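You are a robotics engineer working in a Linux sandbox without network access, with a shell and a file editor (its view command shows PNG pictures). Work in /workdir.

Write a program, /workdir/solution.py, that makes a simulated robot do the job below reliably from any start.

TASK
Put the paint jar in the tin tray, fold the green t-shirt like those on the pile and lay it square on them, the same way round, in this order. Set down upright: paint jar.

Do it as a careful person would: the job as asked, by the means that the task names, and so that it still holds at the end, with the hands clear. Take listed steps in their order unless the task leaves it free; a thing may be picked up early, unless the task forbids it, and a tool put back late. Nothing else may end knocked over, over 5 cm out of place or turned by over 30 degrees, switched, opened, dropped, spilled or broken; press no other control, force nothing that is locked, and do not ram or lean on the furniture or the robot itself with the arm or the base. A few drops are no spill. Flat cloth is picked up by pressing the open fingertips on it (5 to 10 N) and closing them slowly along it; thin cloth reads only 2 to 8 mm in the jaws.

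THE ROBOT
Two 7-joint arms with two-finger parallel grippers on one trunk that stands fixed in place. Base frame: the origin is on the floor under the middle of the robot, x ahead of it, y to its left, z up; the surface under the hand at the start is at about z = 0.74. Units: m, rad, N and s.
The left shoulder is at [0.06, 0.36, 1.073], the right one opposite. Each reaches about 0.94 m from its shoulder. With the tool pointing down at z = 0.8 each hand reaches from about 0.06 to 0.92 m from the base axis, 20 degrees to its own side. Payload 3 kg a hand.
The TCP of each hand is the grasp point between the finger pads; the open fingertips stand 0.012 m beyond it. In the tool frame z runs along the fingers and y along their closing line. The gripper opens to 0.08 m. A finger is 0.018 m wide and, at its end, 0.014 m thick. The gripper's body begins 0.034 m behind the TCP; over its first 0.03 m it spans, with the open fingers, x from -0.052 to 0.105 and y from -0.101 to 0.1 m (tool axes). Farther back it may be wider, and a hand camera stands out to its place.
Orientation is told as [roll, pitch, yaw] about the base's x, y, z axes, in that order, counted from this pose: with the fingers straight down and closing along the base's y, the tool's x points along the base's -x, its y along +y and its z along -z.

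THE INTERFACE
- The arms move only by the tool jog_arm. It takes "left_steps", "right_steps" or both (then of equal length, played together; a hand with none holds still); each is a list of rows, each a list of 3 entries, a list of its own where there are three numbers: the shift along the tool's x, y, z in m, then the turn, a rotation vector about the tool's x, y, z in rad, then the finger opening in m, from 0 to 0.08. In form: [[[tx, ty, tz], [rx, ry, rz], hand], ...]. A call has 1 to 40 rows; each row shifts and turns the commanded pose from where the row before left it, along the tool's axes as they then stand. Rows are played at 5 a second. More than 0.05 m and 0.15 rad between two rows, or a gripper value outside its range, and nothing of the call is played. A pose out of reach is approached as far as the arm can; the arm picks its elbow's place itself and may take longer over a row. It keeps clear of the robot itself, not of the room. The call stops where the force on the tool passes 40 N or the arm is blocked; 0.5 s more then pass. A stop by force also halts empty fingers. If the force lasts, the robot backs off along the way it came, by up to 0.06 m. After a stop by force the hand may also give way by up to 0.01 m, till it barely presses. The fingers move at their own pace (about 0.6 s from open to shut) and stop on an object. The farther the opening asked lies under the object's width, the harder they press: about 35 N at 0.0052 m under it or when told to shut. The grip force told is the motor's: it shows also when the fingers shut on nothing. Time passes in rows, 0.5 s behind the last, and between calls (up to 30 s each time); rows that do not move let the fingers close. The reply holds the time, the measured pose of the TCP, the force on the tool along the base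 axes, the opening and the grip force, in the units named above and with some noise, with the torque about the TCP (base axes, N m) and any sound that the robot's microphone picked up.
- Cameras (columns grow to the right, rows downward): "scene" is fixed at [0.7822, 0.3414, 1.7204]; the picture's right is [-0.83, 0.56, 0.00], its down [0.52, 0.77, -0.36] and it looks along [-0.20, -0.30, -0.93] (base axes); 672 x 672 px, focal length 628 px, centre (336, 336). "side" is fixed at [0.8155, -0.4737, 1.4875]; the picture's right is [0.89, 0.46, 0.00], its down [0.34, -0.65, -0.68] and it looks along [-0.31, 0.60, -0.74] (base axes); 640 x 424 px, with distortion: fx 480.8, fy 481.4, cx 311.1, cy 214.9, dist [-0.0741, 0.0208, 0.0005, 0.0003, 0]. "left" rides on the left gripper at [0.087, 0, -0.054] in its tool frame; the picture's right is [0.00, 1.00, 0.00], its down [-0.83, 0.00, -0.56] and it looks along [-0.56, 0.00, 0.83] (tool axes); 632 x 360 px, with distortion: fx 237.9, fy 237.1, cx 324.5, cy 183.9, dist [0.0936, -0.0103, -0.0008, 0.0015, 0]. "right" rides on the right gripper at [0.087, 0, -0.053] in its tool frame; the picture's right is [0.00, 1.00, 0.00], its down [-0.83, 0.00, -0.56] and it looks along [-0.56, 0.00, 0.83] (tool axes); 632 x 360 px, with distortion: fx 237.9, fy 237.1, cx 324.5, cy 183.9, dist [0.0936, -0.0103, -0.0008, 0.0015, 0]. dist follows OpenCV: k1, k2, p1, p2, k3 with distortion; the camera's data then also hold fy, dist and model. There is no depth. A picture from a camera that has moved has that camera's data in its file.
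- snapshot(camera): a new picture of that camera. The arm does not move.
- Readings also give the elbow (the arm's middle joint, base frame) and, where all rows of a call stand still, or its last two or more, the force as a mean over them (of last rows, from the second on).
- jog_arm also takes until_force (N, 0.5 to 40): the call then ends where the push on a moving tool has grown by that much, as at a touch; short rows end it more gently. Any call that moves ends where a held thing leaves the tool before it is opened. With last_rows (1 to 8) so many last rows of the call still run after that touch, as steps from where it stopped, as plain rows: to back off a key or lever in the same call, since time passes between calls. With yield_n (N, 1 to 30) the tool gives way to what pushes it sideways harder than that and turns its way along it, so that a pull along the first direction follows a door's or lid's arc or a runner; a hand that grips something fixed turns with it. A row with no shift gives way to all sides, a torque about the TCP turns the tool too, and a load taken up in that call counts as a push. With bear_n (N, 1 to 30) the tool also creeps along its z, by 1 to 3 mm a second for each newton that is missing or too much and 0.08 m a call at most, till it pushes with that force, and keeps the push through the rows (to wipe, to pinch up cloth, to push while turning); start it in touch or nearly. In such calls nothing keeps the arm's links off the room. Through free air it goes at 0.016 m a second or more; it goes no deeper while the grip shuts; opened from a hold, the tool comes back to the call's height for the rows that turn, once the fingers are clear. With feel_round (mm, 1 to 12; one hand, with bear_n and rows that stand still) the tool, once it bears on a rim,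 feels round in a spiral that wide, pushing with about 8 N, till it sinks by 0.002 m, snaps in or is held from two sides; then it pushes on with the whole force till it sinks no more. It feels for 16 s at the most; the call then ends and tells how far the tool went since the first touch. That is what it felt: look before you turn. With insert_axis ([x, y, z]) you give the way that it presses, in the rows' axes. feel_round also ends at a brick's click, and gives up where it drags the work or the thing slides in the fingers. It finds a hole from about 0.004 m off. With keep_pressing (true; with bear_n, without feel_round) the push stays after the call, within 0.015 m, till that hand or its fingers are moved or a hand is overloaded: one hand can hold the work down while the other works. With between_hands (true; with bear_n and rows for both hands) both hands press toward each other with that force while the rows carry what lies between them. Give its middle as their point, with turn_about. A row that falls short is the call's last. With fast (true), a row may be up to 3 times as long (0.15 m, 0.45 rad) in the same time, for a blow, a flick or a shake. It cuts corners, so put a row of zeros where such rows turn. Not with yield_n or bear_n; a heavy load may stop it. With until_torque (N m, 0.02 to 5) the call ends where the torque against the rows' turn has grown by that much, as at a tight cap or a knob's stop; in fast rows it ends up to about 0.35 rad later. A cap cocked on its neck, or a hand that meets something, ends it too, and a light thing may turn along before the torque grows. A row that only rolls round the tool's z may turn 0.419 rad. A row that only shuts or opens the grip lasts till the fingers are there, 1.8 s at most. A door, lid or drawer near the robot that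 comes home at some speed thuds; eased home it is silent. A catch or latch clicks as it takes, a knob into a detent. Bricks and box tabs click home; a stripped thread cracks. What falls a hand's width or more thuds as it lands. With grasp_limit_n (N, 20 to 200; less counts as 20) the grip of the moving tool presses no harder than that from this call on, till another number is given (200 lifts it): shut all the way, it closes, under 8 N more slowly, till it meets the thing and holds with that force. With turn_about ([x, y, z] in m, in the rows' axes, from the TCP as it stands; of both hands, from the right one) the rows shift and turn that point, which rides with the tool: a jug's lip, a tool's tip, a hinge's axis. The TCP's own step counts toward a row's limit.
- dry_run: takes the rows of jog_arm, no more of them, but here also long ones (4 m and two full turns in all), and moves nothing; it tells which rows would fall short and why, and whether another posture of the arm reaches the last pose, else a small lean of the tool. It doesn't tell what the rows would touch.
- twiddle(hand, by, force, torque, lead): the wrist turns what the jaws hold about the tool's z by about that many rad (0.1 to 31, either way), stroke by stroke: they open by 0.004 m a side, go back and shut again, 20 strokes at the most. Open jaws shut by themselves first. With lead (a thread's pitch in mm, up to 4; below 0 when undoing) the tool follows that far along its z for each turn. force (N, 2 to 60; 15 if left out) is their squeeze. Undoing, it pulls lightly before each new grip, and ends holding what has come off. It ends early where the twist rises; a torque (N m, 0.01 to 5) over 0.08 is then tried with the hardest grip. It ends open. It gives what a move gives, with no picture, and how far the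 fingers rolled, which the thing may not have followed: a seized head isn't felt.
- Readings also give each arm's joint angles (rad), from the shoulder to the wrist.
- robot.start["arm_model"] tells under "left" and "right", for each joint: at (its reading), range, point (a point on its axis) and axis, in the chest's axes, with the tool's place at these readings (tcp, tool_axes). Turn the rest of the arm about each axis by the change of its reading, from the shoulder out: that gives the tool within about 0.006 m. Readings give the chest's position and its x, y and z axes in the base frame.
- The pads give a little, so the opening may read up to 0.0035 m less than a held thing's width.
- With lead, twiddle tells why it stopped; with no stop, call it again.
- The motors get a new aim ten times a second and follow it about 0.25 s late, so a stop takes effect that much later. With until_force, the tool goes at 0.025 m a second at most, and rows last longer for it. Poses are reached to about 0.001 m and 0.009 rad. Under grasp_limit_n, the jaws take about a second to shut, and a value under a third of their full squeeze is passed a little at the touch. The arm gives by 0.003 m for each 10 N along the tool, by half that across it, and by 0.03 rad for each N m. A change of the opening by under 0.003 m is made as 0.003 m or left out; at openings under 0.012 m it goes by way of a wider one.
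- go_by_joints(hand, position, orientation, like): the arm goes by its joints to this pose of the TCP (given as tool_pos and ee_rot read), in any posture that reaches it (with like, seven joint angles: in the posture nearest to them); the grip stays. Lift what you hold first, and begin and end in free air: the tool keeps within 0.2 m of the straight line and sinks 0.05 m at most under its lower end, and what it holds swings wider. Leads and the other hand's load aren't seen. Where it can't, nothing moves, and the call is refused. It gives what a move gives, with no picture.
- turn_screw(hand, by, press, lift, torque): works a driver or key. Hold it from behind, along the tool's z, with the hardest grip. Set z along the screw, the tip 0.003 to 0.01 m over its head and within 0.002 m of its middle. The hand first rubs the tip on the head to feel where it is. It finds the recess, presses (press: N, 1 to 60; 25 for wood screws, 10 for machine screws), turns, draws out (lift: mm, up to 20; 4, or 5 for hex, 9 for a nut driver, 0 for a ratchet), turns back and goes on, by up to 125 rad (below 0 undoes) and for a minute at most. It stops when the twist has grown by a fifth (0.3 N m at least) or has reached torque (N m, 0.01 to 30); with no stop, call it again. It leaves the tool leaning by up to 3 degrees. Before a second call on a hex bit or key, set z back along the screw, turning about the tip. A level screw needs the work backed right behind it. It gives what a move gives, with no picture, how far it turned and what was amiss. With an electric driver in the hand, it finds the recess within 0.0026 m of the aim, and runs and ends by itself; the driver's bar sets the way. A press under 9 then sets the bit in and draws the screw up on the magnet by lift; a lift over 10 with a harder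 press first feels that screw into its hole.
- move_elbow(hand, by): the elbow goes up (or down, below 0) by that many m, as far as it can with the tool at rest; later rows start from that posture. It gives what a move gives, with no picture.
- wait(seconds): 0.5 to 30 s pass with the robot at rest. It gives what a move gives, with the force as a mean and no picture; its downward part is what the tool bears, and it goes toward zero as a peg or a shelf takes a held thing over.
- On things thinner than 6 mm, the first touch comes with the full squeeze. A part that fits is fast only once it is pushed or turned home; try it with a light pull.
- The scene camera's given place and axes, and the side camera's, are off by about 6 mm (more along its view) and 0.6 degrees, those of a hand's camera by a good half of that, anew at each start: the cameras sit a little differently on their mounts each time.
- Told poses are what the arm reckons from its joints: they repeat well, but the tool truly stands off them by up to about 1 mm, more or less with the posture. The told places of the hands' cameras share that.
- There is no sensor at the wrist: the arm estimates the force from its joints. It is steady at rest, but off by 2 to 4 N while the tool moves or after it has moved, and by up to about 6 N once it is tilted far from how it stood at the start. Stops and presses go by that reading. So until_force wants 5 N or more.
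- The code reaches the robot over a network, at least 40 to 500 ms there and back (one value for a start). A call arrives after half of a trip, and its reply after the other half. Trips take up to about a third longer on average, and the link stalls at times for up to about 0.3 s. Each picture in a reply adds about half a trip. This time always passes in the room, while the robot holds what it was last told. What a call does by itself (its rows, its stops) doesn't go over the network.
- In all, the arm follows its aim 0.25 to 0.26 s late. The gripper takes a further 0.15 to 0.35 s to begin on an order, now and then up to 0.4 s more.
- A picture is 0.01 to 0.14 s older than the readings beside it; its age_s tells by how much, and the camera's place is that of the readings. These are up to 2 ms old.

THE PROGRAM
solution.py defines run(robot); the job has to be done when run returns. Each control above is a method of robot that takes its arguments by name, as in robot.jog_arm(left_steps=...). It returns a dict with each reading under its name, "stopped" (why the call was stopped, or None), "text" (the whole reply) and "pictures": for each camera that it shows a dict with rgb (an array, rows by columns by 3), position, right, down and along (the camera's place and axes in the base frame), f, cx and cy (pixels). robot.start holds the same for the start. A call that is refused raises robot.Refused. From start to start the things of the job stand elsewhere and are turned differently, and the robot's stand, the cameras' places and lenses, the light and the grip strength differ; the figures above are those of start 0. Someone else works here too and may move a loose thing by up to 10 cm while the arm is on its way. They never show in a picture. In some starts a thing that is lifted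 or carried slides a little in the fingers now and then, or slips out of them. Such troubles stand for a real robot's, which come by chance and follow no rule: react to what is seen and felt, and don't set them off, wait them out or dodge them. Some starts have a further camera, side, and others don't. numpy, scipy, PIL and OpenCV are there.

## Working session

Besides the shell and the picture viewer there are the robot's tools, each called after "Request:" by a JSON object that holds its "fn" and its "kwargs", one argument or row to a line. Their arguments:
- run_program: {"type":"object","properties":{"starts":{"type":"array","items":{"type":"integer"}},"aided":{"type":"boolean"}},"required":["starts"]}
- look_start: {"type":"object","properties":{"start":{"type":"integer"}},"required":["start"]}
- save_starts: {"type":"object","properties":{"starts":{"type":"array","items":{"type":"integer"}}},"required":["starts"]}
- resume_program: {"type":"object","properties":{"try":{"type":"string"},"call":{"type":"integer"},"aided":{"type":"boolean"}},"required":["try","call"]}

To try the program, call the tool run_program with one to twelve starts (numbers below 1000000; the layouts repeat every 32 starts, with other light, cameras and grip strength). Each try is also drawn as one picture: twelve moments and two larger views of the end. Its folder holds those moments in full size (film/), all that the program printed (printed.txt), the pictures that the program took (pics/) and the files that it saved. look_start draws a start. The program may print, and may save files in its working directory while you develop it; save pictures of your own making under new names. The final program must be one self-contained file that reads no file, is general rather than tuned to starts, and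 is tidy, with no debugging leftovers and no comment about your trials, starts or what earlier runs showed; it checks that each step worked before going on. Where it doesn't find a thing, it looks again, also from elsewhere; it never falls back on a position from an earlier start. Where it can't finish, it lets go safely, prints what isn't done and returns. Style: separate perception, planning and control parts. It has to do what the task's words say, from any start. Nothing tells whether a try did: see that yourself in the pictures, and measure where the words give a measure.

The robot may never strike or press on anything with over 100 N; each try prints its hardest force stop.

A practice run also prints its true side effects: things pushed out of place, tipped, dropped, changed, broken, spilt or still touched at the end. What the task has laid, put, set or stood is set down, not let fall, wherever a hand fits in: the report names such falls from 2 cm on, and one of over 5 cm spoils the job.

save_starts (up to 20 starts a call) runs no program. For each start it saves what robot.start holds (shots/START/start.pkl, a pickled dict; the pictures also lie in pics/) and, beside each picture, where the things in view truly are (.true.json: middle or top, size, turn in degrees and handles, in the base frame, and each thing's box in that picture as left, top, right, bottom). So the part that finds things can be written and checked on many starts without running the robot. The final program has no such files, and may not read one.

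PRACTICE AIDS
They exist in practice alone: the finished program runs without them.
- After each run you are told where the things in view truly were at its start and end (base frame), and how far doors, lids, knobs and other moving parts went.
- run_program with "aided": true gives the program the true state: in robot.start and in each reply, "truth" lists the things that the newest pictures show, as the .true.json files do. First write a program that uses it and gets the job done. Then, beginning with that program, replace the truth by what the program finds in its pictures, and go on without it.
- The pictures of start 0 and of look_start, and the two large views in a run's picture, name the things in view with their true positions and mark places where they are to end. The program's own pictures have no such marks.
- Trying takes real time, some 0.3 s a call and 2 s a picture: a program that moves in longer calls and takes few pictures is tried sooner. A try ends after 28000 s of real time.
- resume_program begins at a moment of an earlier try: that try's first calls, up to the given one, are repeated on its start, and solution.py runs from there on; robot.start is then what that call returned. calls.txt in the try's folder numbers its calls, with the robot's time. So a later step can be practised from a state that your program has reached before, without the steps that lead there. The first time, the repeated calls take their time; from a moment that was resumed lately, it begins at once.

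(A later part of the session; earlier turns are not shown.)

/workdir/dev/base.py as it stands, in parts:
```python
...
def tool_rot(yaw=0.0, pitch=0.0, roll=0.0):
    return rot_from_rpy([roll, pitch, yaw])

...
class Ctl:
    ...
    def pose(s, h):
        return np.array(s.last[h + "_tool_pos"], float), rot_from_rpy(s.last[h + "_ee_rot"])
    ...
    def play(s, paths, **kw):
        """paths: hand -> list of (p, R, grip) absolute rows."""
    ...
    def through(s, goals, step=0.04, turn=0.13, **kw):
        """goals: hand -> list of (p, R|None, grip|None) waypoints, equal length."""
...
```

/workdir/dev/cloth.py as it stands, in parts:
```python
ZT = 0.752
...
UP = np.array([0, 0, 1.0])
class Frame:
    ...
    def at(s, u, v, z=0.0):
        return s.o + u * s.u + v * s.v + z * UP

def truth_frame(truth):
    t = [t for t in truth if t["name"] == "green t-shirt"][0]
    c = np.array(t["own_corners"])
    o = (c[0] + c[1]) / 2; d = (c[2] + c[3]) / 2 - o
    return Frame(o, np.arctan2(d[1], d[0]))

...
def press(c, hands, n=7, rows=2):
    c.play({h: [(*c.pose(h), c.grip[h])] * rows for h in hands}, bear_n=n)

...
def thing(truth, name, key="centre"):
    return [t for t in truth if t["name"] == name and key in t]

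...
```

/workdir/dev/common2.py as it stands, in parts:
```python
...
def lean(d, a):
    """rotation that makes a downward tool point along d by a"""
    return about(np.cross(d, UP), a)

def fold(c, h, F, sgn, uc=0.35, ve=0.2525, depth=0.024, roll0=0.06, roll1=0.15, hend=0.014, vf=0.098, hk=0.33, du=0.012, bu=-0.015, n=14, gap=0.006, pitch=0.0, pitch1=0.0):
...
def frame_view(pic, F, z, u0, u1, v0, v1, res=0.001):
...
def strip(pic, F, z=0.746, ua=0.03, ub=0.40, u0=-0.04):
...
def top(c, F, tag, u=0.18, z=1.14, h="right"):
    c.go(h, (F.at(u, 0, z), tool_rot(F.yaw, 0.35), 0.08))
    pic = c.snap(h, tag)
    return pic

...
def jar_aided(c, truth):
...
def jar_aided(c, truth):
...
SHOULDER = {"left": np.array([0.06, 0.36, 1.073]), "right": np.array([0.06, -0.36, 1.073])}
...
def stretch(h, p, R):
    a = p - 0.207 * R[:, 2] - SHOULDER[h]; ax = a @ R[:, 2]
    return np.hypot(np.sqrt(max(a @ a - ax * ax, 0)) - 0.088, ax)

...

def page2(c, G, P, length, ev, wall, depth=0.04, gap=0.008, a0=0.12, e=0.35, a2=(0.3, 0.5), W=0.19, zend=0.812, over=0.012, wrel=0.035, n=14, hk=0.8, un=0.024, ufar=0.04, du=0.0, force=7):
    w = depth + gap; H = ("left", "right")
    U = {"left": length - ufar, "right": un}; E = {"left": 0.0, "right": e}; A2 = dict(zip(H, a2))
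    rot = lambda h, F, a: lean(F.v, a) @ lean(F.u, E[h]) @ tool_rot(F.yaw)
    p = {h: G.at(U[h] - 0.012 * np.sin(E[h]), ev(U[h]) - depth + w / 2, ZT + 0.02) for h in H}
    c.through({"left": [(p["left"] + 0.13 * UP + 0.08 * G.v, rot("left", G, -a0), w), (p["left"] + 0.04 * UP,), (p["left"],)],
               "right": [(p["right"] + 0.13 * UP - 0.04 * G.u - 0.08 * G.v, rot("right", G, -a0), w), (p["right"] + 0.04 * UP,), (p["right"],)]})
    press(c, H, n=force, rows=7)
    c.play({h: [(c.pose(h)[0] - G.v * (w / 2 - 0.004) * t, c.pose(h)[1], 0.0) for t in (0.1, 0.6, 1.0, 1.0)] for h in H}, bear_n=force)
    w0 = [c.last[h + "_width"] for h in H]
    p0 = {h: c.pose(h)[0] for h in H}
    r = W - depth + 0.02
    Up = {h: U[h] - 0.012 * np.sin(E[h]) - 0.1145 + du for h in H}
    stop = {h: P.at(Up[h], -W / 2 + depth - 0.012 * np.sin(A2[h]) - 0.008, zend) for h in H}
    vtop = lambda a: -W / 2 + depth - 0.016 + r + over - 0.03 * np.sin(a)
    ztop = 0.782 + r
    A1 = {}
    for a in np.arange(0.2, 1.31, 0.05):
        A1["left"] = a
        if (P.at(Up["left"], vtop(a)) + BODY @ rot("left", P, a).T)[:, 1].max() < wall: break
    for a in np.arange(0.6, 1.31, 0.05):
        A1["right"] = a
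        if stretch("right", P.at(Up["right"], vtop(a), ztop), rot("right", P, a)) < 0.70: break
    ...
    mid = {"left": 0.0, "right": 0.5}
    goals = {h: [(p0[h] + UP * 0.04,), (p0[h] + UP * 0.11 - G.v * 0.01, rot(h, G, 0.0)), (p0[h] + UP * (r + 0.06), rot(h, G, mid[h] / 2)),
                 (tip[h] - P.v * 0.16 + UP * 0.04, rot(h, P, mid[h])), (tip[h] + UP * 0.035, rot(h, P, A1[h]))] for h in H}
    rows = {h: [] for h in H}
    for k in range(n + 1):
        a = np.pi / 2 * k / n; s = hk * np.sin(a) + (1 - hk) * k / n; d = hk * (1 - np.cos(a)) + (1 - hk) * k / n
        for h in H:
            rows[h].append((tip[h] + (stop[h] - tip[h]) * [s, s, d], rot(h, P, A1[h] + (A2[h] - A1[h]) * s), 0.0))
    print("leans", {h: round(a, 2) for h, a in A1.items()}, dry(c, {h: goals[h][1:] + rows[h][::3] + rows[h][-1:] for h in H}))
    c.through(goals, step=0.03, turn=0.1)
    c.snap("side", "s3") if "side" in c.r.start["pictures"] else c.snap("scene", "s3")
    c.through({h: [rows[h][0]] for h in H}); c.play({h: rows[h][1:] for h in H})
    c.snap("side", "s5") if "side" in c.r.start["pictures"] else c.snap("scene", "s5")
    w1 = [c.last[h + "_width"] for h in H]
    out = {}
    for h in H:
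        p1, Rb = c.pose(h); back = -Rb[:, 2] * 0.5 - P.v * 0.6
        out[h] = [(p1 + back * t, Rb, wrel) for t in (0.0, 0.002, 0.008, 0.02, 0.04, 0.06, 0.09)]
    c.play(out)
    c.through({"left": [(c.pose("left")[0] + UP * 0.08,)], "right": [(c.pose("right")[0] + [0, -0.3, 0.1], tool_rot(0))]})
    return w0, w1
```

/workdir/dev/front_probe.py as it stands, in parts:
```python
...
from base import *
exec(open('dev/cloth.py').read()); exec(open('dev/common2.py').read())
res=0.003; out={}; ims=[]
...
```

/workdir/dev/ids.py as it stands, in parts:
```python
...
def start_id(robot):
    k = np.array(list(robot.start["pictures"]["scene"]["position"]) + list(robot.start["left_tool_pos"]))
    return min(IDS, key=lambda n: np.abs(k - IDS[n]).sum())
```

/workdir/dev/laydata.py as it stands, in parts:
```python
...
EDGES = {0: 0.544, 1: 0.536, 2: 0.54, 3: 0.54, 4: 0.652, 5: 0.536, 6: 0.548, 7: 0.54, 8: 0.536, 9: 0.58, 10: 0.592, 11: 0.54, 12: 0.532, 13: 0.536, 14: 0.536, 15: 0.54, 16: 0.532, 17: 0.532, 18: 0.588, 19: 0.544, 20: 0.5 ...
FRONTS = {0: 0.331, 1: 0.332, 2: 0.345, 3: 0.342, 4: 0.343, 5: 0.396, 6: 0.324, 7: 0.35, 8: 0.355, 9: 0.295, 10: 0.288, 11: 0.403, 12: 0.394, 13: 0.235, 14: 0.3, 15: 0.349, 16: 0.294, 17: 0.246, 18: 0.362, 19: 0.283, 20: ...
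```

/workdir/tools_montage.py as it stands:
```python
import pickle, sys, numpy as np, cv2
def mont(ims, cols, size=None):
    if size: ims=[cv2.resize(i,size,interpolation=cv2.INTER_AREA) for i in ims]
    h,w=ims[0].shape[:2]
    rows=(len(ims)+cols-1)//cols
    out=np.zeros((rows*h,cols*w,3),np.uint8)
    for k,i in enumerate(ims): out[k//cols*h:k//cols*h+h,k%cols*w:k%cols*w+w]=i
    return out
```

```bash
cd /workdir && python3 - <<'EOF'
s=open('dev/common2.py').read()
i=s.index('def page2(')
head,body=s[:i],s[i:]
body=body.replace("du=0.0, force=7):","du=0.008, force=7, rel='wipe', dv=0.011):")
body=body.replace("-W / 2 + depth - 0.012 * np.sin(A2[h]) - 0.008, zend)","-W / 2 + depth - 0.012 * np.sin(A2[h]) - 0.008 + dv, zend)")
body=body.replace("-W / 2 + depth - 0.016 + r + over","-W / 2 + depth - 0.016 + dv + r + over")
body=body.replace("""        out[h] = [(p1 + back * t, Rb, wrel) for t in (0.0, 0.002, 0.008, 0.02, 0.04, 0.06, 0.09)]
    c.play(out)""","""        if rel == 'wipe': out[h] = [(p1, Rb, 0.02)] + [(p1 - P.v * s + UP * z, Rb, 0.035) for s, z in ((0.004, 0), (0.012, 0), (0.025, 0), (0.04, 0), (0.055, 0.005), (0.07, 0.02), (0.08, 0.05))]
        else: out[h] = [(p1, Rb, 0.02)] + [(p1 + back * t, Rb, 0.03) for t in (0.005, 0.012, 0.025, 0.04, 0.06, 0.09)]
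    c.play(out)""")
body=body.replace("{h: round(a, 2) for h, a in A1.items()}","[round(float(a), 2) for a in A1.values()]")
open('dev/common2.py','w').write(head+body+'''
def half3(c, F, uend=0.395, hend=0.028, depth=0.026, roll0=0.03, roll1=0.25, n=12, a=0.3, vg=0.072, reach=0.73, high=0.15, take=0.069):
    w = depth + 0.008; U = F.u
    S = {"left": 1, "right": -1}
    rot = lambda h, t: lean(U, roll0 - (roll0 + roll1) * t) @ lean(-S[h] * F.v, a) @ tool_rot(F.yaw - S[h] * np.pi / 2)
    p = {h: F.at(depth - w / 2, s * vg, ZT + 0.012) for h, s in S.items()}
    c.through({h: [(p[h] + 0.12 * UP + s * 0.08 * F.v + 0.1 * U, rot(h, 0), w), (p[h] + 0.03 * UP,), (p[h],)] for h, s in S.items()})
    press(c, list(S), rows=5)
    c.play({h: [(c.pose(h)[0] + U * w / 2 * t, c.pose(h)[1], 0.0) for t in (0.1, 0.6, 1.0, 1.0)] for h in S}, bear_n=7)
    w0 = [c.last[h + "_width"] for h in S]
    D = 0.0
    while np.linalg.norm((F.at(uend - 0.01 - D, 0.08) - SHOULDER["left"])[:2]) > reach and D < 0.25: D += 0.005
    G = Frame(F.at(-D, 0), F.yaw)
    p0 = {h: c.pose(h)[0] for h in S}
    apex = {h: p0[h] + (take - D) * U + high * UP for h in S}
    c.through({h: [(p0[h] + 0.02 * UP,), (apex[h], rot(h, 1.0))] for h in S}, step=0.02)
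    rows = {h: [] for h in S}
    for k in range(1, n + 1):
        an = np.pi / 2 * k / n
        for h in S:
            p1 = p0[h] + U * (uend - depth - D); p1[2] = ZT + hend
            rows[h].append((apex[h] + (p1 - apex[h]) * [np.sin(an), np.sin(an), 1 - np.cos(an)], rot(h, 1.0), 0.0))
    c.play(rows)
    rows = {}
    for h, s in S.items():
        p1, Rb = c.pose(h)
        rows[h] = [(p1 + U * 0.015 * t, Rb, 0.034) for t in (0.05, 0.1, 0.4, 1.0)] + [(p1 + U * (0.015 + z / 3) + UP * z, Rb, 0.034) for z in (0.01, 0.03, 0.06)]
    c.play(rows)
    c.through({"left": [([0.55, 0.1, 0.95],), ([0.55, 0.25, 1.0], tool_rot(0))], "right": [(G.at(0.3, -0.15, 0.95),), (G.at(0.27, -0.1, 1.05), tool_rot(G.yaw))]})
    return G, (round(D, 3), w0)

def need_pitch(F, lim=0.705):
    for a in np.arange(0, 0.41, 0.02):
        if stretch("right", F.at(0.35, 0.243, 0.755), lean(F.u, a) @ lean(-F.v, 0.06) @ tool_rot(F.yaw)) < lim: return a
    return 1.0

def draw_in(c, F, front, force=5):
    room = (min(F.at(0, 0.1665)[0], F.at(0, -0.1665)[0]) - front - 0.012) / np.cos(F.yaw)
    D = 0.0
    while need_pitch(Frame(F.at(-D, 0), F.yaw)) > (0.0 if D < room else 0.34): D += 0.005
    if D < 0.02 and need_pitch(F) < 0.3: return F
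    S = {"left": 1, "right": -1}; R = tool_rot(F.yaw); u = 0.03 + max(0, D - room)
    c.through({h: [(F.at(u, s * 0.115, 0.85), R, 0.075), (F.at(u, s * 0.115, ZT + 0.008),)] for h, s in S.items()})
    press(c, list(S), n=force, rows=4)
    n = int(D / 0.012) + 1
    c.play({h: [(c.pose(h)[0] - F.u * D * (k + 1) / n, c.pose(h)[1], 0.075) for k in range(n)] for h in S}, bear_n=force)
    c.through({"left": [(c.pose("left")[0] + UP * 0.05,), ([0.5, 0.33, 1.0],)], "right": [(c.pose("right")[0] + UP * 0.05,), (F.at(0.1, -0.1, 1.0),)]})
    top(c, Frame(F.at(-D, 0), F.yaw), "strip0")
    G = truth_frame(c.truth)
    print("drawn %.3f room %.3f went" % (D, room), ((F.o - G.o) @ F.u).round(3), ((F.o - G.o) @ F.v).round(3), round(G.yaw - F.yaw, 3))
    return G
''')
EOF
cat > dev/e17.py <<'EOF'

VAR = {0: dict(depth=0.026), 2: dict(depth=0.026, rel='up'), 7: dict(depth=0.02, a0=0.2), 16: dict(depth=0.03, a0=0.25), 23: dict(depth=0.02, a0=0.2, rel='up'), 29: dict(depth=0.026, a0=0.25),
       3: dict(depth=0.026, a2=(0.5, 0.7), zend=0.82), 26: dict(depth=0.026, a0=0.25, rel='up'), 22: dict(depth=0.026), 21: dict(depth=0.04), 15: dict(depth=0.026, a2=(0.0, 0.2)), 30: dict(depth=0.026, zend=0.83, rel='up')}
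def run(robot):
    c = Ctl(robot); truth = robot.start["truth"]; n = start_id(robot)
    F = truth_frame(truth); v = VAR[n]
    t = max(thing(truth, "folded green t-shirt"), key=lambda t: t["centre"][2])
    P = Frame(t["centre"], np.radians(t["yaw"] + 90))
    jar_aided(c, truth)
    F = draw_in(c, F, FRONTS[n % 32]); pitch = min(0.4, need_pitch(F))
    ws = [fold(c, "right", F, sgn, du=0.016, vf=0.098, pitch=pitch * (sgn > 0)) for sgn in (-1, 1)]
    G, wh0, wt0, ln = strip(top(c, F, "strip"), F)
    G, wsh = half3(c, G, vg=min(0.072, wh0 / 2 - 0.02))
    pic = top(c, G, "packet", u=0.27, z=1.08)
    H, wh, wt, ln = strip(pic, G, z=0.75, ua=0.26, ub=0.40, u0=0.1)
    def ev(u):
        m, us, vs = frame_view(pic, H, 0.748, u - 0.01, u + 0.01, -0.2, 0.2)
        return vs[m.any(0)].max()
    pickle.dump((G.o, G.yaw, P.o, P.yaw), open("frame.pkl", "wb"))
    print(v, "pitch %.2f strip %.3f %.3f packet w %.3f %.3f len %.3f" % (pitch, wh0, wt0, wh, wt, ln), ws[1], wsh)
    print(page2(c, H, P, ln, ev, EDGES[n % 32], **v))
    top(c, P, "pile", u=0.0, z=1.05, h="left")
EOF
cat dev/base.py dev/cloth.py dev/ids.py dev/laydata.py dev/common2.py dev/e17.py > solution.py && python3 -c "import solution"
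```

```text
(no output)
```

Request:
{"fn": "run_program", "kwargs": {
  "starts": [0,2,3,7,15,16,21,22,23,26,29,30],
  "aided": true
}}

```text
start 0: the program ran to its end; ended at 100 s after 48 calls; force stops 0; side effects: none; picture: runs/020_start0/film.png
truly, at the start (base frame, m): paint jar middle [0.762, 0.219, 0.764], turned -107.0 degrees; tin tray top [0.775, 0.363, 0.744], turned -75.0 degrees; green t-shirt middle [0.687, -0.167, 0.742], its own corners (two of the hem, then the upper outer ends) [[0.455, -0.332, 0.742], [0.456, 0.001, 0.742], [0.803, 0.085, 0.743], [0.801, -0.42, 0.743]], the middle of its top edge [0.89, -0.168, 0.742], 100% lying open; folded green t-shirt middle [0.506, 0.278, 0.771], turned -92.0 degrees; folded green t-shirt middle [0.504, 0.267, 0.75], turned -94.0 degrees; tin tray middle [0.775, 0.363, 0.75], turned -75.0 degrees
truly, at the end (base frame, m): paint jar middle [0.774, 0.362, 0.768], turned -107.0 degrees; tin tray top [0.775, 0.363, 0.744], turned -75.0 degrees; green t-shirt middle [0.482, 0.284, 0.791], its own corners (two of the hem, then the upper outer ends) [[0.531, 0.265, 0.787], [0.379, 0.309, 0.742], [0.559, 0.252, 0.786], [0.538, 0.205, 0.783]], the middle of its top edge [0.636, 0.3, 0.766], 34% lying open; folded green t-shirt middle [0.506, 0.278, 0.771], turned -92.0 degrees; folded green t-shirt middle [0.504, 0.267, 0.75], turned -94.0 degrees; tin tray middle [0.775, 0.363, 0.75], turned -75.0 degrees
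drawn 0.105 room 0.112 went 0.104 0.001 0.004
{'depth': 0.026} pitch 0.00 strip 0.254 0.271 packet w 0.289 0.270 len 0.233 (0.0025, 0.0023) (0.15, [0.0, 0.0032])
leans [0.2, 0.6] every row is in reach
([0.0035, 0.0035], [0.0035, 0.0034])

start 2: the program crashed; ended at 100 s after 45 calls; force stops 1, the hardest at 40 N; side effects: tee is still touched; picture: runs/020_start2/film.png
truly, at the start (base frame, m): paint jar middle [0.718, 0.163, 0.764], turned 61.0 degrees; tin tray top [0.758, 0.363, 0.744], turned -104.0 degrees; green t-shirt middle [0.644, -0.183, 0.742], its own corners (two of the hem, then the upper outer ends) [[0.411, -0.347, 0.742], [0.414, -0.014, 0.742], [0.762, 0.068, 0.743], [0.756, -0.437, 0.743]], the middle of its top edge [0.847, -0.185, 0.742], 100% lying open; folded green t-shirt middle [0.522, 0.376, 0.771], turned -82.0 degrees; folded green t-shirt middle [0.524, 0.373, 0.75], turned -84.0 degrees; tin tray middle [0.758, 0.363, 0.75], turned -104.0 degrees
truly, at the end (base frame, m): paint jar middle [0.758, 0.363, 0.768], turned 65.0 degrees; tin tray top [0.758, 0.363, 0.744], turned -104.0 degrees; green t-shirt middle [0.477, 0.056, 0.873], its own corners (two of the hem, then the upper outer ends) [[0.539, 0.057, 0.749], [0.449, -0.017, 0.826], [0.545, 0.038, 0.889], [0.465, -0.014, 0.741]], the middle of its top edge [0.595, 0.074, 0.866], 12% lying open; folded green t-shirt middle [0.522, 0.376, 0.771], turned -82.0 degrees; folded green t-shirt middle [0.524, 0.373, 0.75], turned -84.0 degrees; tin tray middle [0.758, 0.363, 0.75], turned -104.0 degrees
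drawn 0.055 room 0.054 went 0.051 -0.002 -0.036
STOP 32.7 stopped in row 14 (right hand): the force on the tool passed its limit at 40 N (the readin [[0.7018, -0.436, 0.7947]]
{'depth': 0.026, 'rel': 'up'} pitch 0.02 strip 0.252 0.257 packet w 0.297 0.265 len 0.213 (0.0019, 0.0015) (0.18, [0.0023, 0.003])
leans [0.8, 0.65] left hand would fall short: row 4 (row 4: the arm would meet the other arm; short by 0.046 m and 0.227 rad; another posture of the arm reaches the last pose)
right hand would fall short: row 4 (row 4: the arm would meet the other arm; short by 0.046 m and 0.035 rad; another posture of the arm reaches the last pose)
STOP 96.8 stopped in row 18 (left hand): the arm was blocked (upper arm on something outside); the c [[0.5723, 0.0596, 1.0032], [0.4225, 0.0482, 1.0003]]
STOP 100.0 stopped in row 2 (left hand): the arm was blocked (upper arm on something outside); the co [[0.5717, 0.0605, 1.0041], [0.4224, 0.0492, 0.9997]]
Traceback (most recent call last):
  File "solution.py", line 517, in run
    print(page2(c, H, P, ln, ev, EDGES[n % 32], **v))
          ~~~~~^^^^^^^^^^^^^^^^^^^^^^^^^^^^^^^^^^^^^
  File "solution.py", line 435, in page2
    c.through({h: [rows[h][0]] for h in H}); c.play({h: rows[h][1:] for h in H})
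                                             ~~~~~~^^^^^^^^^^^^^^^^^^^^^^^^^^^^^
  File "solution.py", line 57, in play
    s.last = s.r.jog_arm(**{h + "_steps": v[i:i + 40] for h, v in rows.items()}, **kw)
             ~~~~~~~~~~~^^^^^^^^^^^^^^^^^^^^^^^^^^^^^^^^^^^^^^^^^^^^^^^^^^^^^^^^^^^^^^
Refused: row 1 steps farther than a row can; nothing moved

start 3: the program ran to its end; ended at 105 s after 48 calls; force stops 0; side effects: none; picture: runs/020_start3/film.png
truly, at the start (base frame, m): paint jar middle [0.785, 0.201, 0.764], turned 78.0 degrees; tin tray top [0.752, 0.381, 0.744], turned -112.0 degrees; green t-shirt middle [0.645, -0.192, 0.742], its own corners (two of the hem, then the upper outer ends) [[0.434, -0.384, 0.742], [0.396, -0.054, 0.742], [0.73, 0.071, 0.743], [0.788, -0.43, 0.743]], the middle of its top edge [0.846, -0.169, 0.742], 100% lying open; folded green t-shirt middle [0.518, 0.344, 0.771], turned -99.0 degrees; folded green t-shirt middle [0.514, 0.331, 0.75], turned -102.0 degrees; tin tray middle [0.752, 0.381, 0.75], turned -112.0 degrees
truly, at the end (base frame, m): paint jar middle [0.751, 0.381, 0.768], turned 79.0 degrees; tin tray top [0.752, 0.381, 0.744], turned -112.0 degrees; green t-shirt middle [0.521, 0.351, 0.798], its own corners (two of the hem, then the upper outer ends) [[0.44, 0.327, 0.792], [0.459, 0.339, 0.79], [0.602, 0.383, 0.791], [0.602, 0.244, 0.781]], the middle of its top edge [0.644, 0.326, 0.768], 25% lying open; folded green t-shirt middle [0.518, 0.344, 0.771], turned -99.0 degrees; folded green t-shirt middle [0.514, 0.331, 0.75], turned -102.0 degrees; tin tray middle [0.752, 0.381, 0.75], turned -112.0 degrees
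drawn 0.020 room 0.042 went 0.019 0.0 -0.0
{'depth': 0.026, 'a2': (0.5, 0.7), 'zend': 0.82} pitch 0.00 strip 0.202 0.190 packet w 0.221 0.198 len 0.242 (0.0014, 0.0013) (0.165, [0.0019, 0.0036])
leans [0.25, 0.75] every row is in reach
([0.0036, 0.0029], [0.0034, 0.0027])

start 7: the program ran to its end; ended at 112 s after 48 calls; force stops 0; side effects: none; picture: runs/020_start7/film.png
truly, at the start (base frame, m): paint jar middle [0.613, 0.112, 0.764], turned 14.0 degrees; tin tray top [0.773, 0.364, 0.744], turned -80.0 degrees; green t-shirt middle [0.693, -0.156, 0.742], its own corners (two of the hem, then the upper outer ends) [[0.466, -0.328, 0.742], [0.458, 0.005, 0.742], [0.802, 0.099, 0.743], [0.814, -0.405, 0.743]], the middle of its top edge [0.896, -0.151, 0.742], 100% lying open; folded green t-shirt middle [0.51, 0.316, 0.771], turned -83.0 degrees; folded green t-shirt middle [0.512, 0.312, 0.75], turned -86.0 degrees; tin tray middle [0.773, 0.364, 0.75], turned -80.0 degrees
truly, at the end (base frame, m): paint jar middle [0.771, 0.365, 0.768], turned 14.0 degrees; tin tray top [0.773, 0.364, 0.744], turned -80.0 degrees; green t-shirt middle [0.447, 0.326, 0.8], its own corners (two of the hem, then the upper outer ends) [[0.59, 0.324, 0.783], [0.618, 0.259, 0.786], [0.44, 0.362, 0.79], [0.47, 0.296, 0.785]], the middle of its top edge [0.434, 0.342, 0.783], 28% lying open; folded green t-shirt middle [0.51, 0.316, 0.771], turned -83.0 degrees; folded green t-shirt middle [0.512, 0.312, 0.75], turned -86.0 degrees; tin tray middle [0.773, 0.364, 0.75], turned -80.0 degrees
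drawn 0.100 room 0.096 went 0.1 0.001 0.001
{'depth': 0.02, 'a0': 0.2} pitch 0.06 strip 0.207 0.205 packet w 0.211 0.217 len 0.231 (0.0012, 0.0012) (0.11, [0.0027, 0.0031])
leans [0.2, 0.6] every row is in reach
([0.0047, 0.0035], [0.0039, 0.0031])

start 15: the program ran to its end; ended at 99 s after 48 calls; force stops 0; side effects: none; picture: runs/020_start15/film.png
truly, at the start (base frame, m): paint jar middle [0.776, 0.197, 0.764], turned 40.0 degrees; tin tray top [0.821, 0.336, 0.744], turned -90.0 degrees; green t-shirt middle [0.646, -0.152, 0.742], its own corners (two of the hem, then the upper outer ends) [[0.394, -0.286, 0.742], [0.439, 0.044, 0.742], [0.793, 0.083, 0.743], [0.726, -0.417, 0.743]], the middle of its top edge [0.847, -0.179, 0.742], 100% lying open; folded green t-shirt middle [0.511, 0.311, 0.771], turned -91.0 degrees; folded green t-shirt middle [0.509, 0.301, 0.75], turned -93.0 degrees; tin tray middle [0.821, 0.336, 0.75], turned -90.0 degrees
truly, at the end (base frame, m): paint jar middle [0.821, 0.337, 0.768], turned 40.0 degrees; tin tray top [0.821, 0.336, 0.744], turned -90.0 degrees; green t-shirt middle [0.436, 0.341, 0.795], its own corners (two of the hem, then the upper outer ends) [[0.491, 0.3, 0.79], [0.441, 0.397, 0.831], [0.384, 0.41, 0.785], [0.496, 0.365, 0.803]], the middle of its top edge [0.537, 0.294, 0.79], 21% lying open; folded green t-shirt middle [0.511, 0.312, 0.771], turned -91.0 degrees; folded green t-shirt middle [0.509, 0.301, 0.75], turned -93.0 degrees; tin tray middle [0.821, 0.336, 0.75], turned -90.0 degrees
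drawn 0.045 room 0.034 went 0.043 0.0 0.0
{'depth': 0.026, 'a2': (0.0, 0.2)} pitch 0.36 strip 0.255 0.277 packet w 0.295 0.297 len 0.233 (0.0, 0.0) (0.1, [0.0023, 0.0027])
leans [0.2, 0.6] every row is in reach
([0.0, 0.0019], [0.0, 0.0019])

start 16: the program ran to its end; ended at 117 s after 48 calls; force stops 0; side effects: none; picture: runs/020_start16/film.png
truly, at the start (base frame, m): paint jar middle [0.647, 0.151, 0.764], turned 70.0 degrees; tin tray top [0.721, 0.323, 0.744], turned -54.0 degrees; green t-shirt middle [0.64, -0.186, 0.742], its own corners (two of the hem, then the upper outer ends) [[0.406, -0.349, 0.742], [0.412, -0.016, 0.742], [0.759, 0.064, 0.743], [0.75, -0.44, 0.743]], the middle of its top edge [0.843, -0.19, 0.742], 100% lying open; folded green t-shirt middle [0.472, 0.367, 0.771], turned -88.0 degrees; folded green t-shirt middle [0.472, 0.359, 0.75], turned -90.0 degrees; tin tray middle [0.721, 0.323, 0.75], turned -54.0 degrees
truly, at the end (base frame, m): paint jar middle [0.718, 0.324, 0.768], turned 70.0 degrees; tin tray top [0.721, 0.323, 0.744], turned -54.0 degrees; green t-shirt middle [0.465, 0.354, 0.794], its own corners (two of the hem, then the upper outer ends) [[0.567, 0.431, 0.783], [0.546, 0.279, 0.79], [0.503, 0.404, 0.799], [0.49, 0.315, 0.783]], the middle of its top edge [0.575, 0.368, 0.787], 28% lying open; folded green t-shirt middle [0.472, 0.367, 0.771], turned -88.0 degrees; folded green t-shirt middle [0.472, 0.359, 0.75], turned -90.0 degrees; tin tray middle [0.721, 0.323, 0.75], turned -54.0 degrees
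drawn 0.050 room 0.100 went 0.049 0.0 0.009
{'depth': 0.03, 'a0': 0.25} pitch 0.00 strip 0.178 0.192 packet w 0.185 0.193 len 0.229 (0.0021, 0.0019) (0.13, [0.0029, 0.003])
leans [0.7, 0.6] every row is in reach
SHORT left 101.3 [0.5476 0.4715 0.9919] [0.55086649 0.47249013 0.997     ] [-1.616, -0.536, 1.534, 2.395, -0.229, 0.749, 0.127]
([0.0072, 0.0063], [0.0067, 0.0061])
STOP 116.1 stopped in row 5 (left hand): the arm was blocked (forearm on something outside); the comm [[0.5081, 0.3038, 1.0043]]

start 21: the program ran to its end; ended at 87 s after 42 calls; force stops 0; side effects: none; picture: runs/020_start21/film.png
truly, at the start (base frame, m): paint jar middle [0.758, 0.176, 0.764], turned 106.0 degrees; tin tray top [0.853, 0.301, 0.744], turned -98.0 degrees; green t-shirt middle [0.608, -0.168, 0.742], its own corners (two of the hem, then the upper outer ends) [[0.387, -0.348, 0.742], [0.367, -0.016, 0.742], [0.706, 0.091, 0.743], [0.739, -0.412, 0.743]], the middle of its top edge [0.811, -0.155, 0.742], 100% lying open; folded green t-shirt middle [0.512, 0.299, 0.771], turned -81.0 degrees; folded green t-shirt middle [0.514, 0.297, 0.75], turned -83.0 degrees
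truly, at the end (base frame, m): paint jar middle [0.852, 0.302, 0.768], turned 106.0 degrees; tin tray top [0.853, 0.301, 0.744], turned -98.0 degrees; green t-shirt middle [0.498, 0.295, 0.796], its own corners (two of the hem, then the upper outer ends) [[0.603, 0.348, 0.783], [0.618, 0.223, 0.788], [0.511, 0.345, 0.804], [0.517, 0.339, 0.795]], the middle of its top edge [0.601, 0.324, 0.789], 26% lying open; folded green t-shirt middle [0.512, 0.3, 0.771], turned -81.0 degrees; folded green t-shirt middle [0.514, 0.297, 0.75], turned -83.0 degrees
{'depth': 0.04} pitch 0.06 strip 0.192 0.192 packet w 0.196 0.195 len 0.219 (0.0018, 0.0018) (0.13, [0.004, 0.0047])
leans [0.2, 0.6] every row is in reach
([0.0065, 0.0058], [0.0065, 0.0054])

start 22: the program ran to its end; ended at 93 s after 42 calls; force stops 0; side effects: none; picture: runs/020_start22/film.png
truly, at the start (base frame, m): paint jar middle [0.78, 0.175, 0.764], turned -163.0 degrees; tin tray top [0.663, 0.377, 0.744], turned -60.0 degrees; green t-shirt middle [0.55, -0.16, 0.742], its own corners (two of the hem, then the upper outer ends) [[0.294, -0.286, 0.742], [0.349, 0.043, 0.742], [0.705, 0.07, 0.743], [0.621, -0.428, 0.743]], the middle of its top edge [0.75, -0.194, 0.742], 100% lying open; folded green t-shirt middle [0.418, 0.286, 0.771], turned -95.0 degrees; folded green t-shirt middle [0.416, 0.273, 0.75], turned -97.0 degrees; tin tray middle [0.663, 0.377, 0.75], turned -60.0 degrees
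truly, at the end (base frame, m): paint jar middle [0.66, 0.378, 0.768], turned -163.0 degrees; tin tray top [0.663, 0.377, 0.744], turned -60.0 degrees; green t-shirt middle [0.409, 0.288, 0.797], its own corners (two of the hem, then the upper outer ends) [[0.509, 0.31, 0.783], [0.499, 0.197, 0.788], [0.448, 0.334, 0.801], [0.454, 0.3, 0.794]], the middle of its top edge [0.516, 0.307, 0.786], 26% lying open; folded green t-shirt middle [0.418, 0.286, 0.771], turned -95.0 degrees; folded green t-shirt middle [0.416, 0.273, 0.75], turned -97.0 degrees; tin tray middle [0.663, 0.377, 0.75], turned -60.0 degrees
{'depth': 0.026} pitch 0.00 strip 0.198 0.196 packet w 0.200 0.203 len 0.221 (0.0017, 0.0014) (0.09, [0.0031, 0.0037])
leans [0.2, 0.6] every row is in reach
([0.0071, 0.0042], [0.0067, 0.0041])

start 23: the program ran to its end; ended at 100 s after 48 calls; force stops 0; side effects: none; picture: runs/020_start23/film.png
truly, at the start (base frame, m): paint jar middle [0.707, 0.155, 0.764], turned -31.0 degrees; tin tray top [0.85, 0.328, 0.744], turned -54.0 degrees; green t-shirt middle [0.675, -0.161, 0.742], its own corners (two of the hem, then the upper outer ends) [[0.443, -0.327, 0.742], [0.444, 0.006, 0.742], [0.79, 0.091, 0.743], [0.789, -0.414, 0.743]], the middle of its top edge [0.878, -0.162, 0.742], 100% lying open; folded green t-shirt middle [0.506, 0.234, 0.771], turned -82.0 degrees; folded green t-shirt middle [0.508, 0.231, 0.75], turned -85.0 degrees; tin tray middle [0.85, 0.328, 0.75], turned -54.0 degrees
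truly, at the end (base frame, m): paint jar middle [0.85, 0.327, 0.768], turned -31.0 degrees; tin tray top [0.85, 0.328, 0.744], turned -54.0 degrees; green t-shirt middle [0.515, 0.232, 0.793], its own corners (two of the hem, then the upper outer ends) [[0.599, 0.26, 0.784], [0.603, 0.205, 0.79], [0.55, 0.28, 0.795], [0.556, 0.189, 0.783]], the middle of its top edge [0.625, 0.254, 0.779], 28% lying open; folded green t-shirt middle [0.506, 0.234, 0.771], turned -82.0 degrees; folded green t-shirt middle [0.508, 0.231, 0.75], turned -85.0 degrees
drawn 0.095 room 0.097 went 0.094 -0.0 -0.001
STOP 32.7 stopped in row 4 (right hand): the held thing left the tool; the commanded pose is now the [[0.6884, -0.36, 0.7791]]
SHORT right 44.4 [ 0.7135 -0.1961  0.7663] [ 0.71535609 -0.19408181  0.771     ] [0.152, 0.813, 0.082, 1.698, 0.15, 0.604, 0.098]
{'depth': 0.02, 'a0': 0.2, 'rel': 'up'} pitch 0.02 strip 0.261 0.271 packet w 0.303 0.292 len 0.237 (0.0022, 0.0022) (0.135, [0.0026, 0.0022])
leans [0.2, 0.6] every row is in reach
([0.0048, 0.0029], [0.0046, 0.0026])

start 26: the program ran to its end; ended at 103 s after 48 calls; force stops 0; side effects: none; picture: runs/020_start26/film.png
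truly, at the start (base frame, m): paint jar middle [0.741, 0.125, 0.764], turned 115.0 degrees; tin tray top [0.786, 0.355, 0.744], turned -85.0 degrees; green t-shirt middle [0.622, -0.169, 0.742], its own corners (two of the hem, then the upper outer ends) [[0.374, -0.31, 0.742], [0.409, 0.021, 0.742], [0.763, 0.07, 0.743], [0.71, -0.432, 0.743]], the middle of its top edge [0.824, -0.19, 0.742], 100% lying open; folded green t-shirt middle [0.482, 0.374, 0.771], turned -99.0 degrees; folded green t-shirt middle [0.479, 0.36, 0.75], turned -101.0 degrees; tin tray middle [0.786, 0.355, 0.75], turned -85.0 degrees
truly, at the end (base frame, m): paint jar middle [0.785, 0.355, 0.768], turned 116.0 degrees; tin tray top [0.786, 0.355, 0.744], turned -85.0 degrees; green t-shirt middle [0.463, 0.39, 0.795], its own corners (two of the hem, then the upper outer ends) [[0.541, 0.365, 0.786], [0.442, 0.445, 0.79], [0.53, 0.413, 0.791], [0.485, 0.322, 0.783]], the middle of its top edge [0.588, 0.372, 0.783], 27% lying open; folded green t-shirt middle [0.482, 0.374, 0.771], turned -99.0 degrees; folded green t-shirt middle [0.479, 0.36, 0.75], turned -101.0 degrees; tin tray middle [0.786, 0.355, 0.75], turned -85.0 degrees
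drawn 0.060 room 0.065 went 0.06 -0.0 -0.003
{'depth': 0.026, 'a0': 0.25, 'rel': 'up'} pitch 0.00 strip 0.255 0.286 packet w 0.295 0.306 len 0.236 (0.0026, 0.0022) (0.125, [0.0026, 0.0022])
leans [0.6, 0.9] every row is in reach
SHORT right 91.2 [0.4114 0.485  0.9956] [0.41186042 0.48483703 1.001     ] [-1.606, -1.206, 2.475, 0.913, 0.634, 0.257, 1.335]
([0.0037, 0.0048], [0.0033, 0.0041])

start 29: the program ran to its end; ended at 113 s after 48 calls; force stops 0; side effects: none; picture: runs/020_start29/film.png
truly, at the start (base frame, m): paint jar middle [0.724, 0.197, 0.764], turned -137.0 degrees; tin tray top [0.811, 0.34, 0.744], turned -79.0 degrees; green t-shirt middle [0.668, -0.168, 0.742], its own corners (two of the hem, then the upper outer ends) [[0.435, -0.333, 0.742], [0.438, 0.0, 0.742], [0.785, 0.083, 0.743], [0.781, -0.422, 0.743]], the middle of its top edge [0.871, -0.17, 0.742], 100% lying open; folded green t-shirt middle [0.568, 0.385, 0.771], turned -78.0 degrees; folded green t-shirt middle [0.57, 0.383, 0.75], turned -81.0 degrees; tin tray middle [0.811, 0.34, 0.75], turned -79.0 degrees
truly, at the end (base frame, m): paint jar middle [0.811, 0.34, 0.768], turned -137.0 degrees; tin tray top [0.811, 0.34, 0.744], turned -79.0 degrees; green t-shirt middle [0.596, -0.124, 0.75], its own corners (two of the hem, then the upper outer ends) [[0.574, -0.201, 0.759], [0.645, -0.054, 0.761], [0.643, 0.096, 0.741], [0.655, -0.104, 0.751]], the middle of its top edge [0.737, -0.143, 0.742], 50% lying open; folded green t-shirt middle [0.568, 0.385, 0.771], turned -78.0 degrees; folded green t-shirt middle [0.57, 0.383, 0.75], turned -81.0 degrees; tin tray middle [0.811, 0.34, 0.75], turned -79.0 degrees
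drawn 0.035 room 0.033 went 0.03 0.0 0.013
{'depth': 0.026, 'a0': 0.25} pitch 0.30 strip 0.259 0.277 packet w 0.328 0.306 len 0.271 (0.0, 0.0) (0.12, [0.0017, 0.0014])
leans [0.95, 0.95] every row is in reach
([0.0, 0.0], [0.0, 0.0])

start 30: the program ran to its end; ended at 92 s after 42 calls; force stops 0; side effects: none; picture: runs/020_start30/film.png
truly, at the start (base frame, m): paint jar middle [0.715, 0.168, 0.764], turned -178.0 degrees; tin tray top [0.843, 0.34, 0.744], turned -130.0 degrees; green t-shirt middle [0.599, -0.161, 0.742], its own corners (two of the hem, then the upper outer ends) [[0.381, -0.344, 0.742], [0.355, -0.012, 0.742], [0.694, 0.1, 0.743], [0.733, -0.403, 0.743]], the middle of its top edge [0.801, -0.145, 0.742], 100% lying open; folded green t-shirt middle [0.529, 0.238, 0.771], turned -77.0 degrees; folded green t-shirt middle [0.531, 0.236, 0.75], turned -79.0 degrees; tin tray middle [0.843, 0.34, 0.75], turned -130.0 degrees
truly, at the end (base frame, m): paint jar middle [0.841, 0.34, 0.768], turned -178.0 degrees; tin tray top [0.843, 0.34, 0.744], turned -130.0 degrees; green t-shirt middle [0.535, 0.22, 0.793], its own corners (two of the hem, then the upper outer ends) [[0.617, 0.314, 0.783], [0.638, 0.15, 0.763], [0.569, 0.256, 0.8], [0.588, 0.276, 0.787]], the middle of its top edge [0.642, 0.24, 0.784], 29% lying open; folded green t-shirt middle [0.529, 0.238, 0.771], turned -77.0 degrees; folded green t-shirt middle [0.531, 0.236, 0.75], turned -79.0 degrees; tin tray middle [0.843, 0.34, 0.75], turned -130.0 degrees
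SHORT right 34.2 [ 0.7332 -0.1836  0.7666] [ 0.73541361 -0.18241467  0.771     ] [0.134, 0.874, 0.115, 1.58, 0.099, 0.674, 0.061]
{'depth': 0.026, 'zend': 0.83, 'rel': 'up'} pitch 0.04 strip 0.188 0.193 packet w 0.190 0.192 len 0.224 (0.0018, 0.0018) (0.115, [0.0033, 0.0037])
leans [0.2, 0.6] every row is in reach
([0.0084, 0.0033], [0.0081, 0.0033])
```

```bash
cd /workdir && python3 vh.py 020 strip0,strip,pile
```

```text
(no output)
```

View /workdir/tmp/a.png

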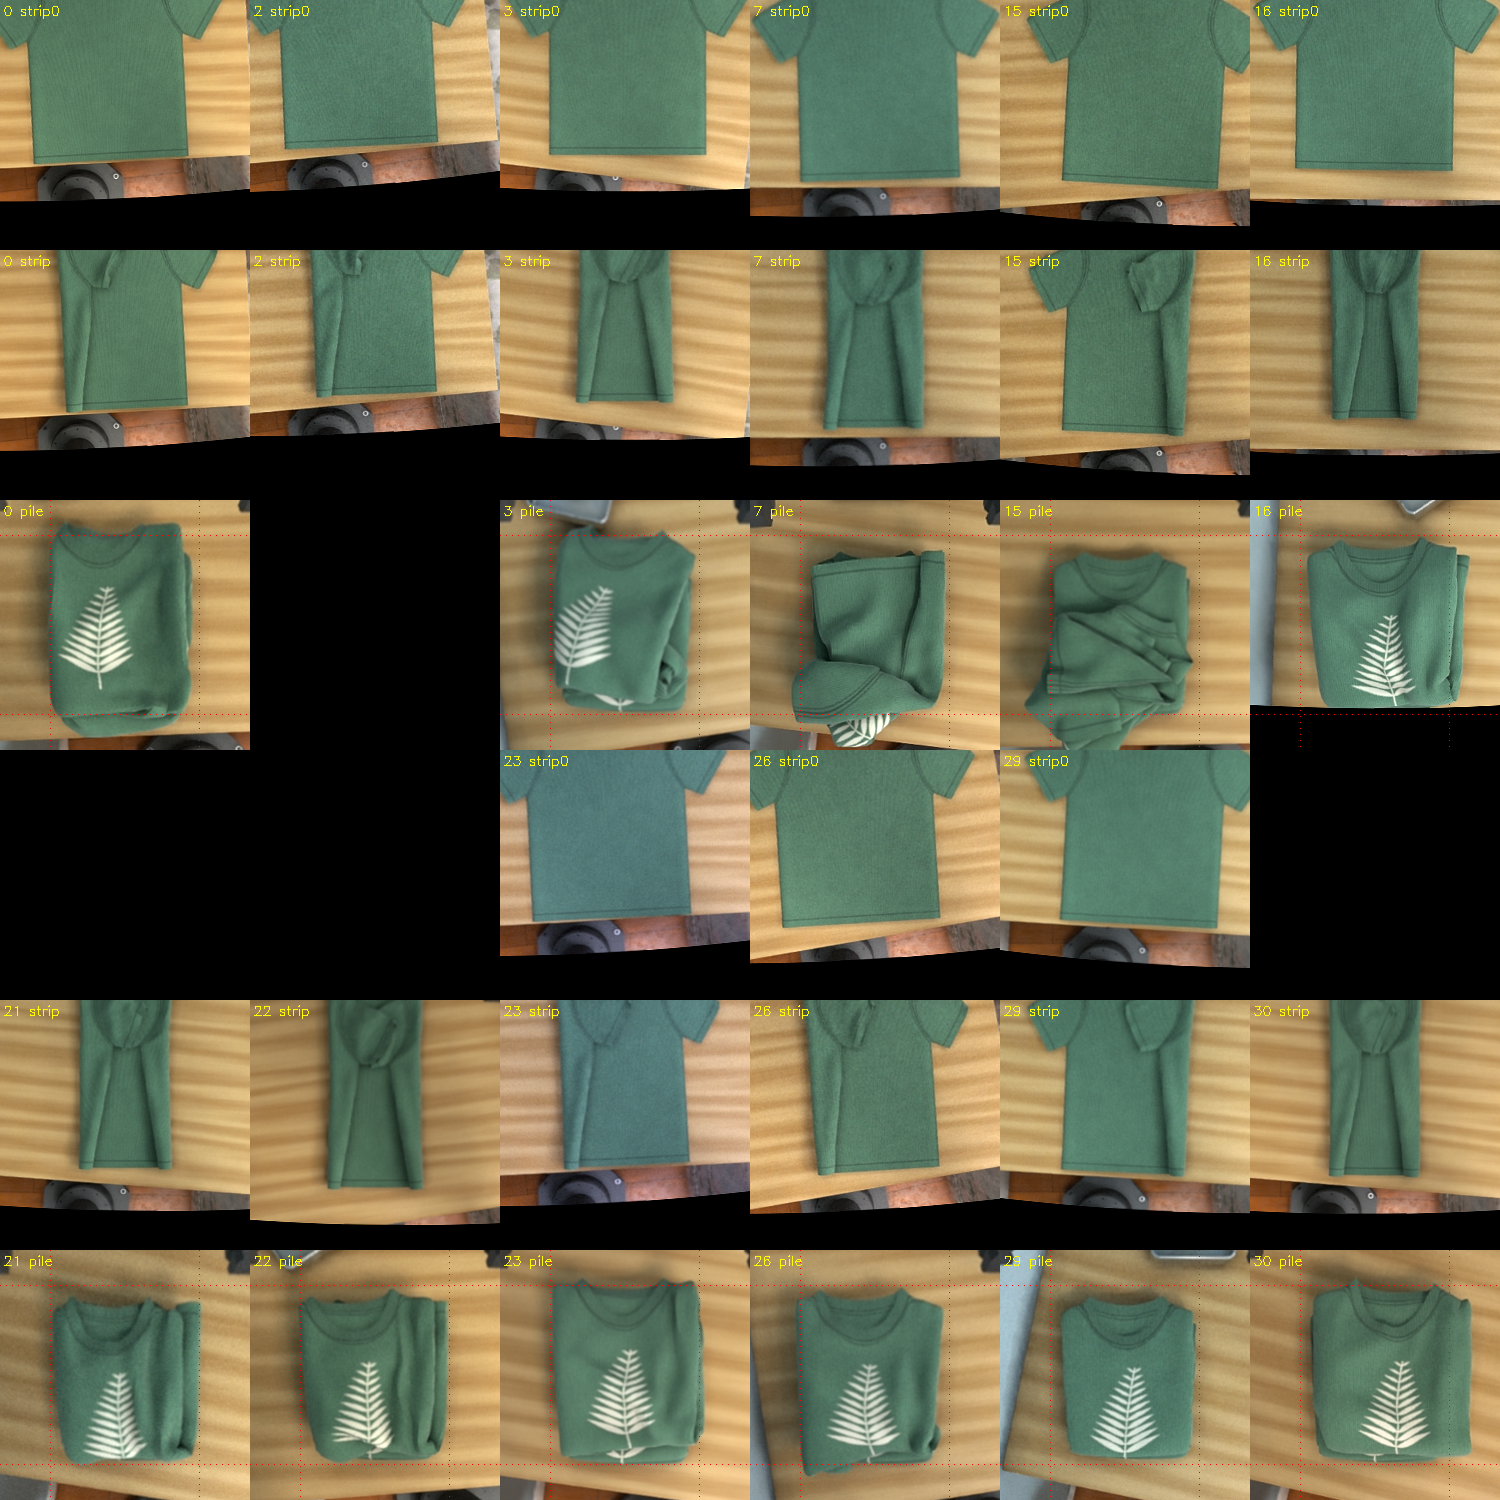

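```bash
cd /workdir && ls runs/020_start2 runs/020_start2/film; sed -n 10,24p runs/020_start2/calls.txt | cut -c1-260; echo; sed -n 13,24p runs/020_start0/calls.txt | cut -c1-260; python3 - <<'EOF'
import cv2,glob,numpy as np
from tools_montage import mont
ims=[]
for s in (0,2,23,26):
    im=cv2.imread(f'runs/020_start{s}/strip0.png'); ims.append(im)
cv2.imwrite('tmp/a.png',mont(ims,2))
EOF
```

```text
runs/020_start2:
calls.txt
film
film.png
frame.pkl
packet.pkl
packet.png
pics
printed.txt
s3.pkl
s3.png
solution.py
strip.pkl
strip.png
strip0.pkl
strip0.png

runs/020_start2/film:
00_0s.png
01_5s.png
02_19s.png
03_27s.png
04_39s.png
05_45s.png
06_56s.png
07_61s.png
08_75s.png
09_82s.png
10_97s.png
11_100s.png
10 15.1 s jog_arm
11 19.4 s jog_arm
12 21.0 s jog_arm
13 22.7 s jog_arm
14 27.0 s jog_arm
15 28.8 s jog_arm
16 29.0 s snapshot
17 32.7 s jog_arm
18 34.0 s jog_arm
19 35.6 s jog_arm
20 39.1 s jog_arm
21 41.7 s jog_arm
22 43.8 s jog_arm
23 45.2 s jog_arm
24 46.7 s jog_arm

13 24.7 s jog_arm
14 24.8 s snapshot
15 28.2 s jog_arm
16 29.3 s jog_arm
17 31.2 s jog_arm
18 34.5 s jog_arm
19 36.9 s jog_arm
20 38.8 s jog_arm
21 40.0 s jog_arm
22 42.0 s jog_arm
23 45.5 s jog_arm
24 47.7 s jog_arm
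```

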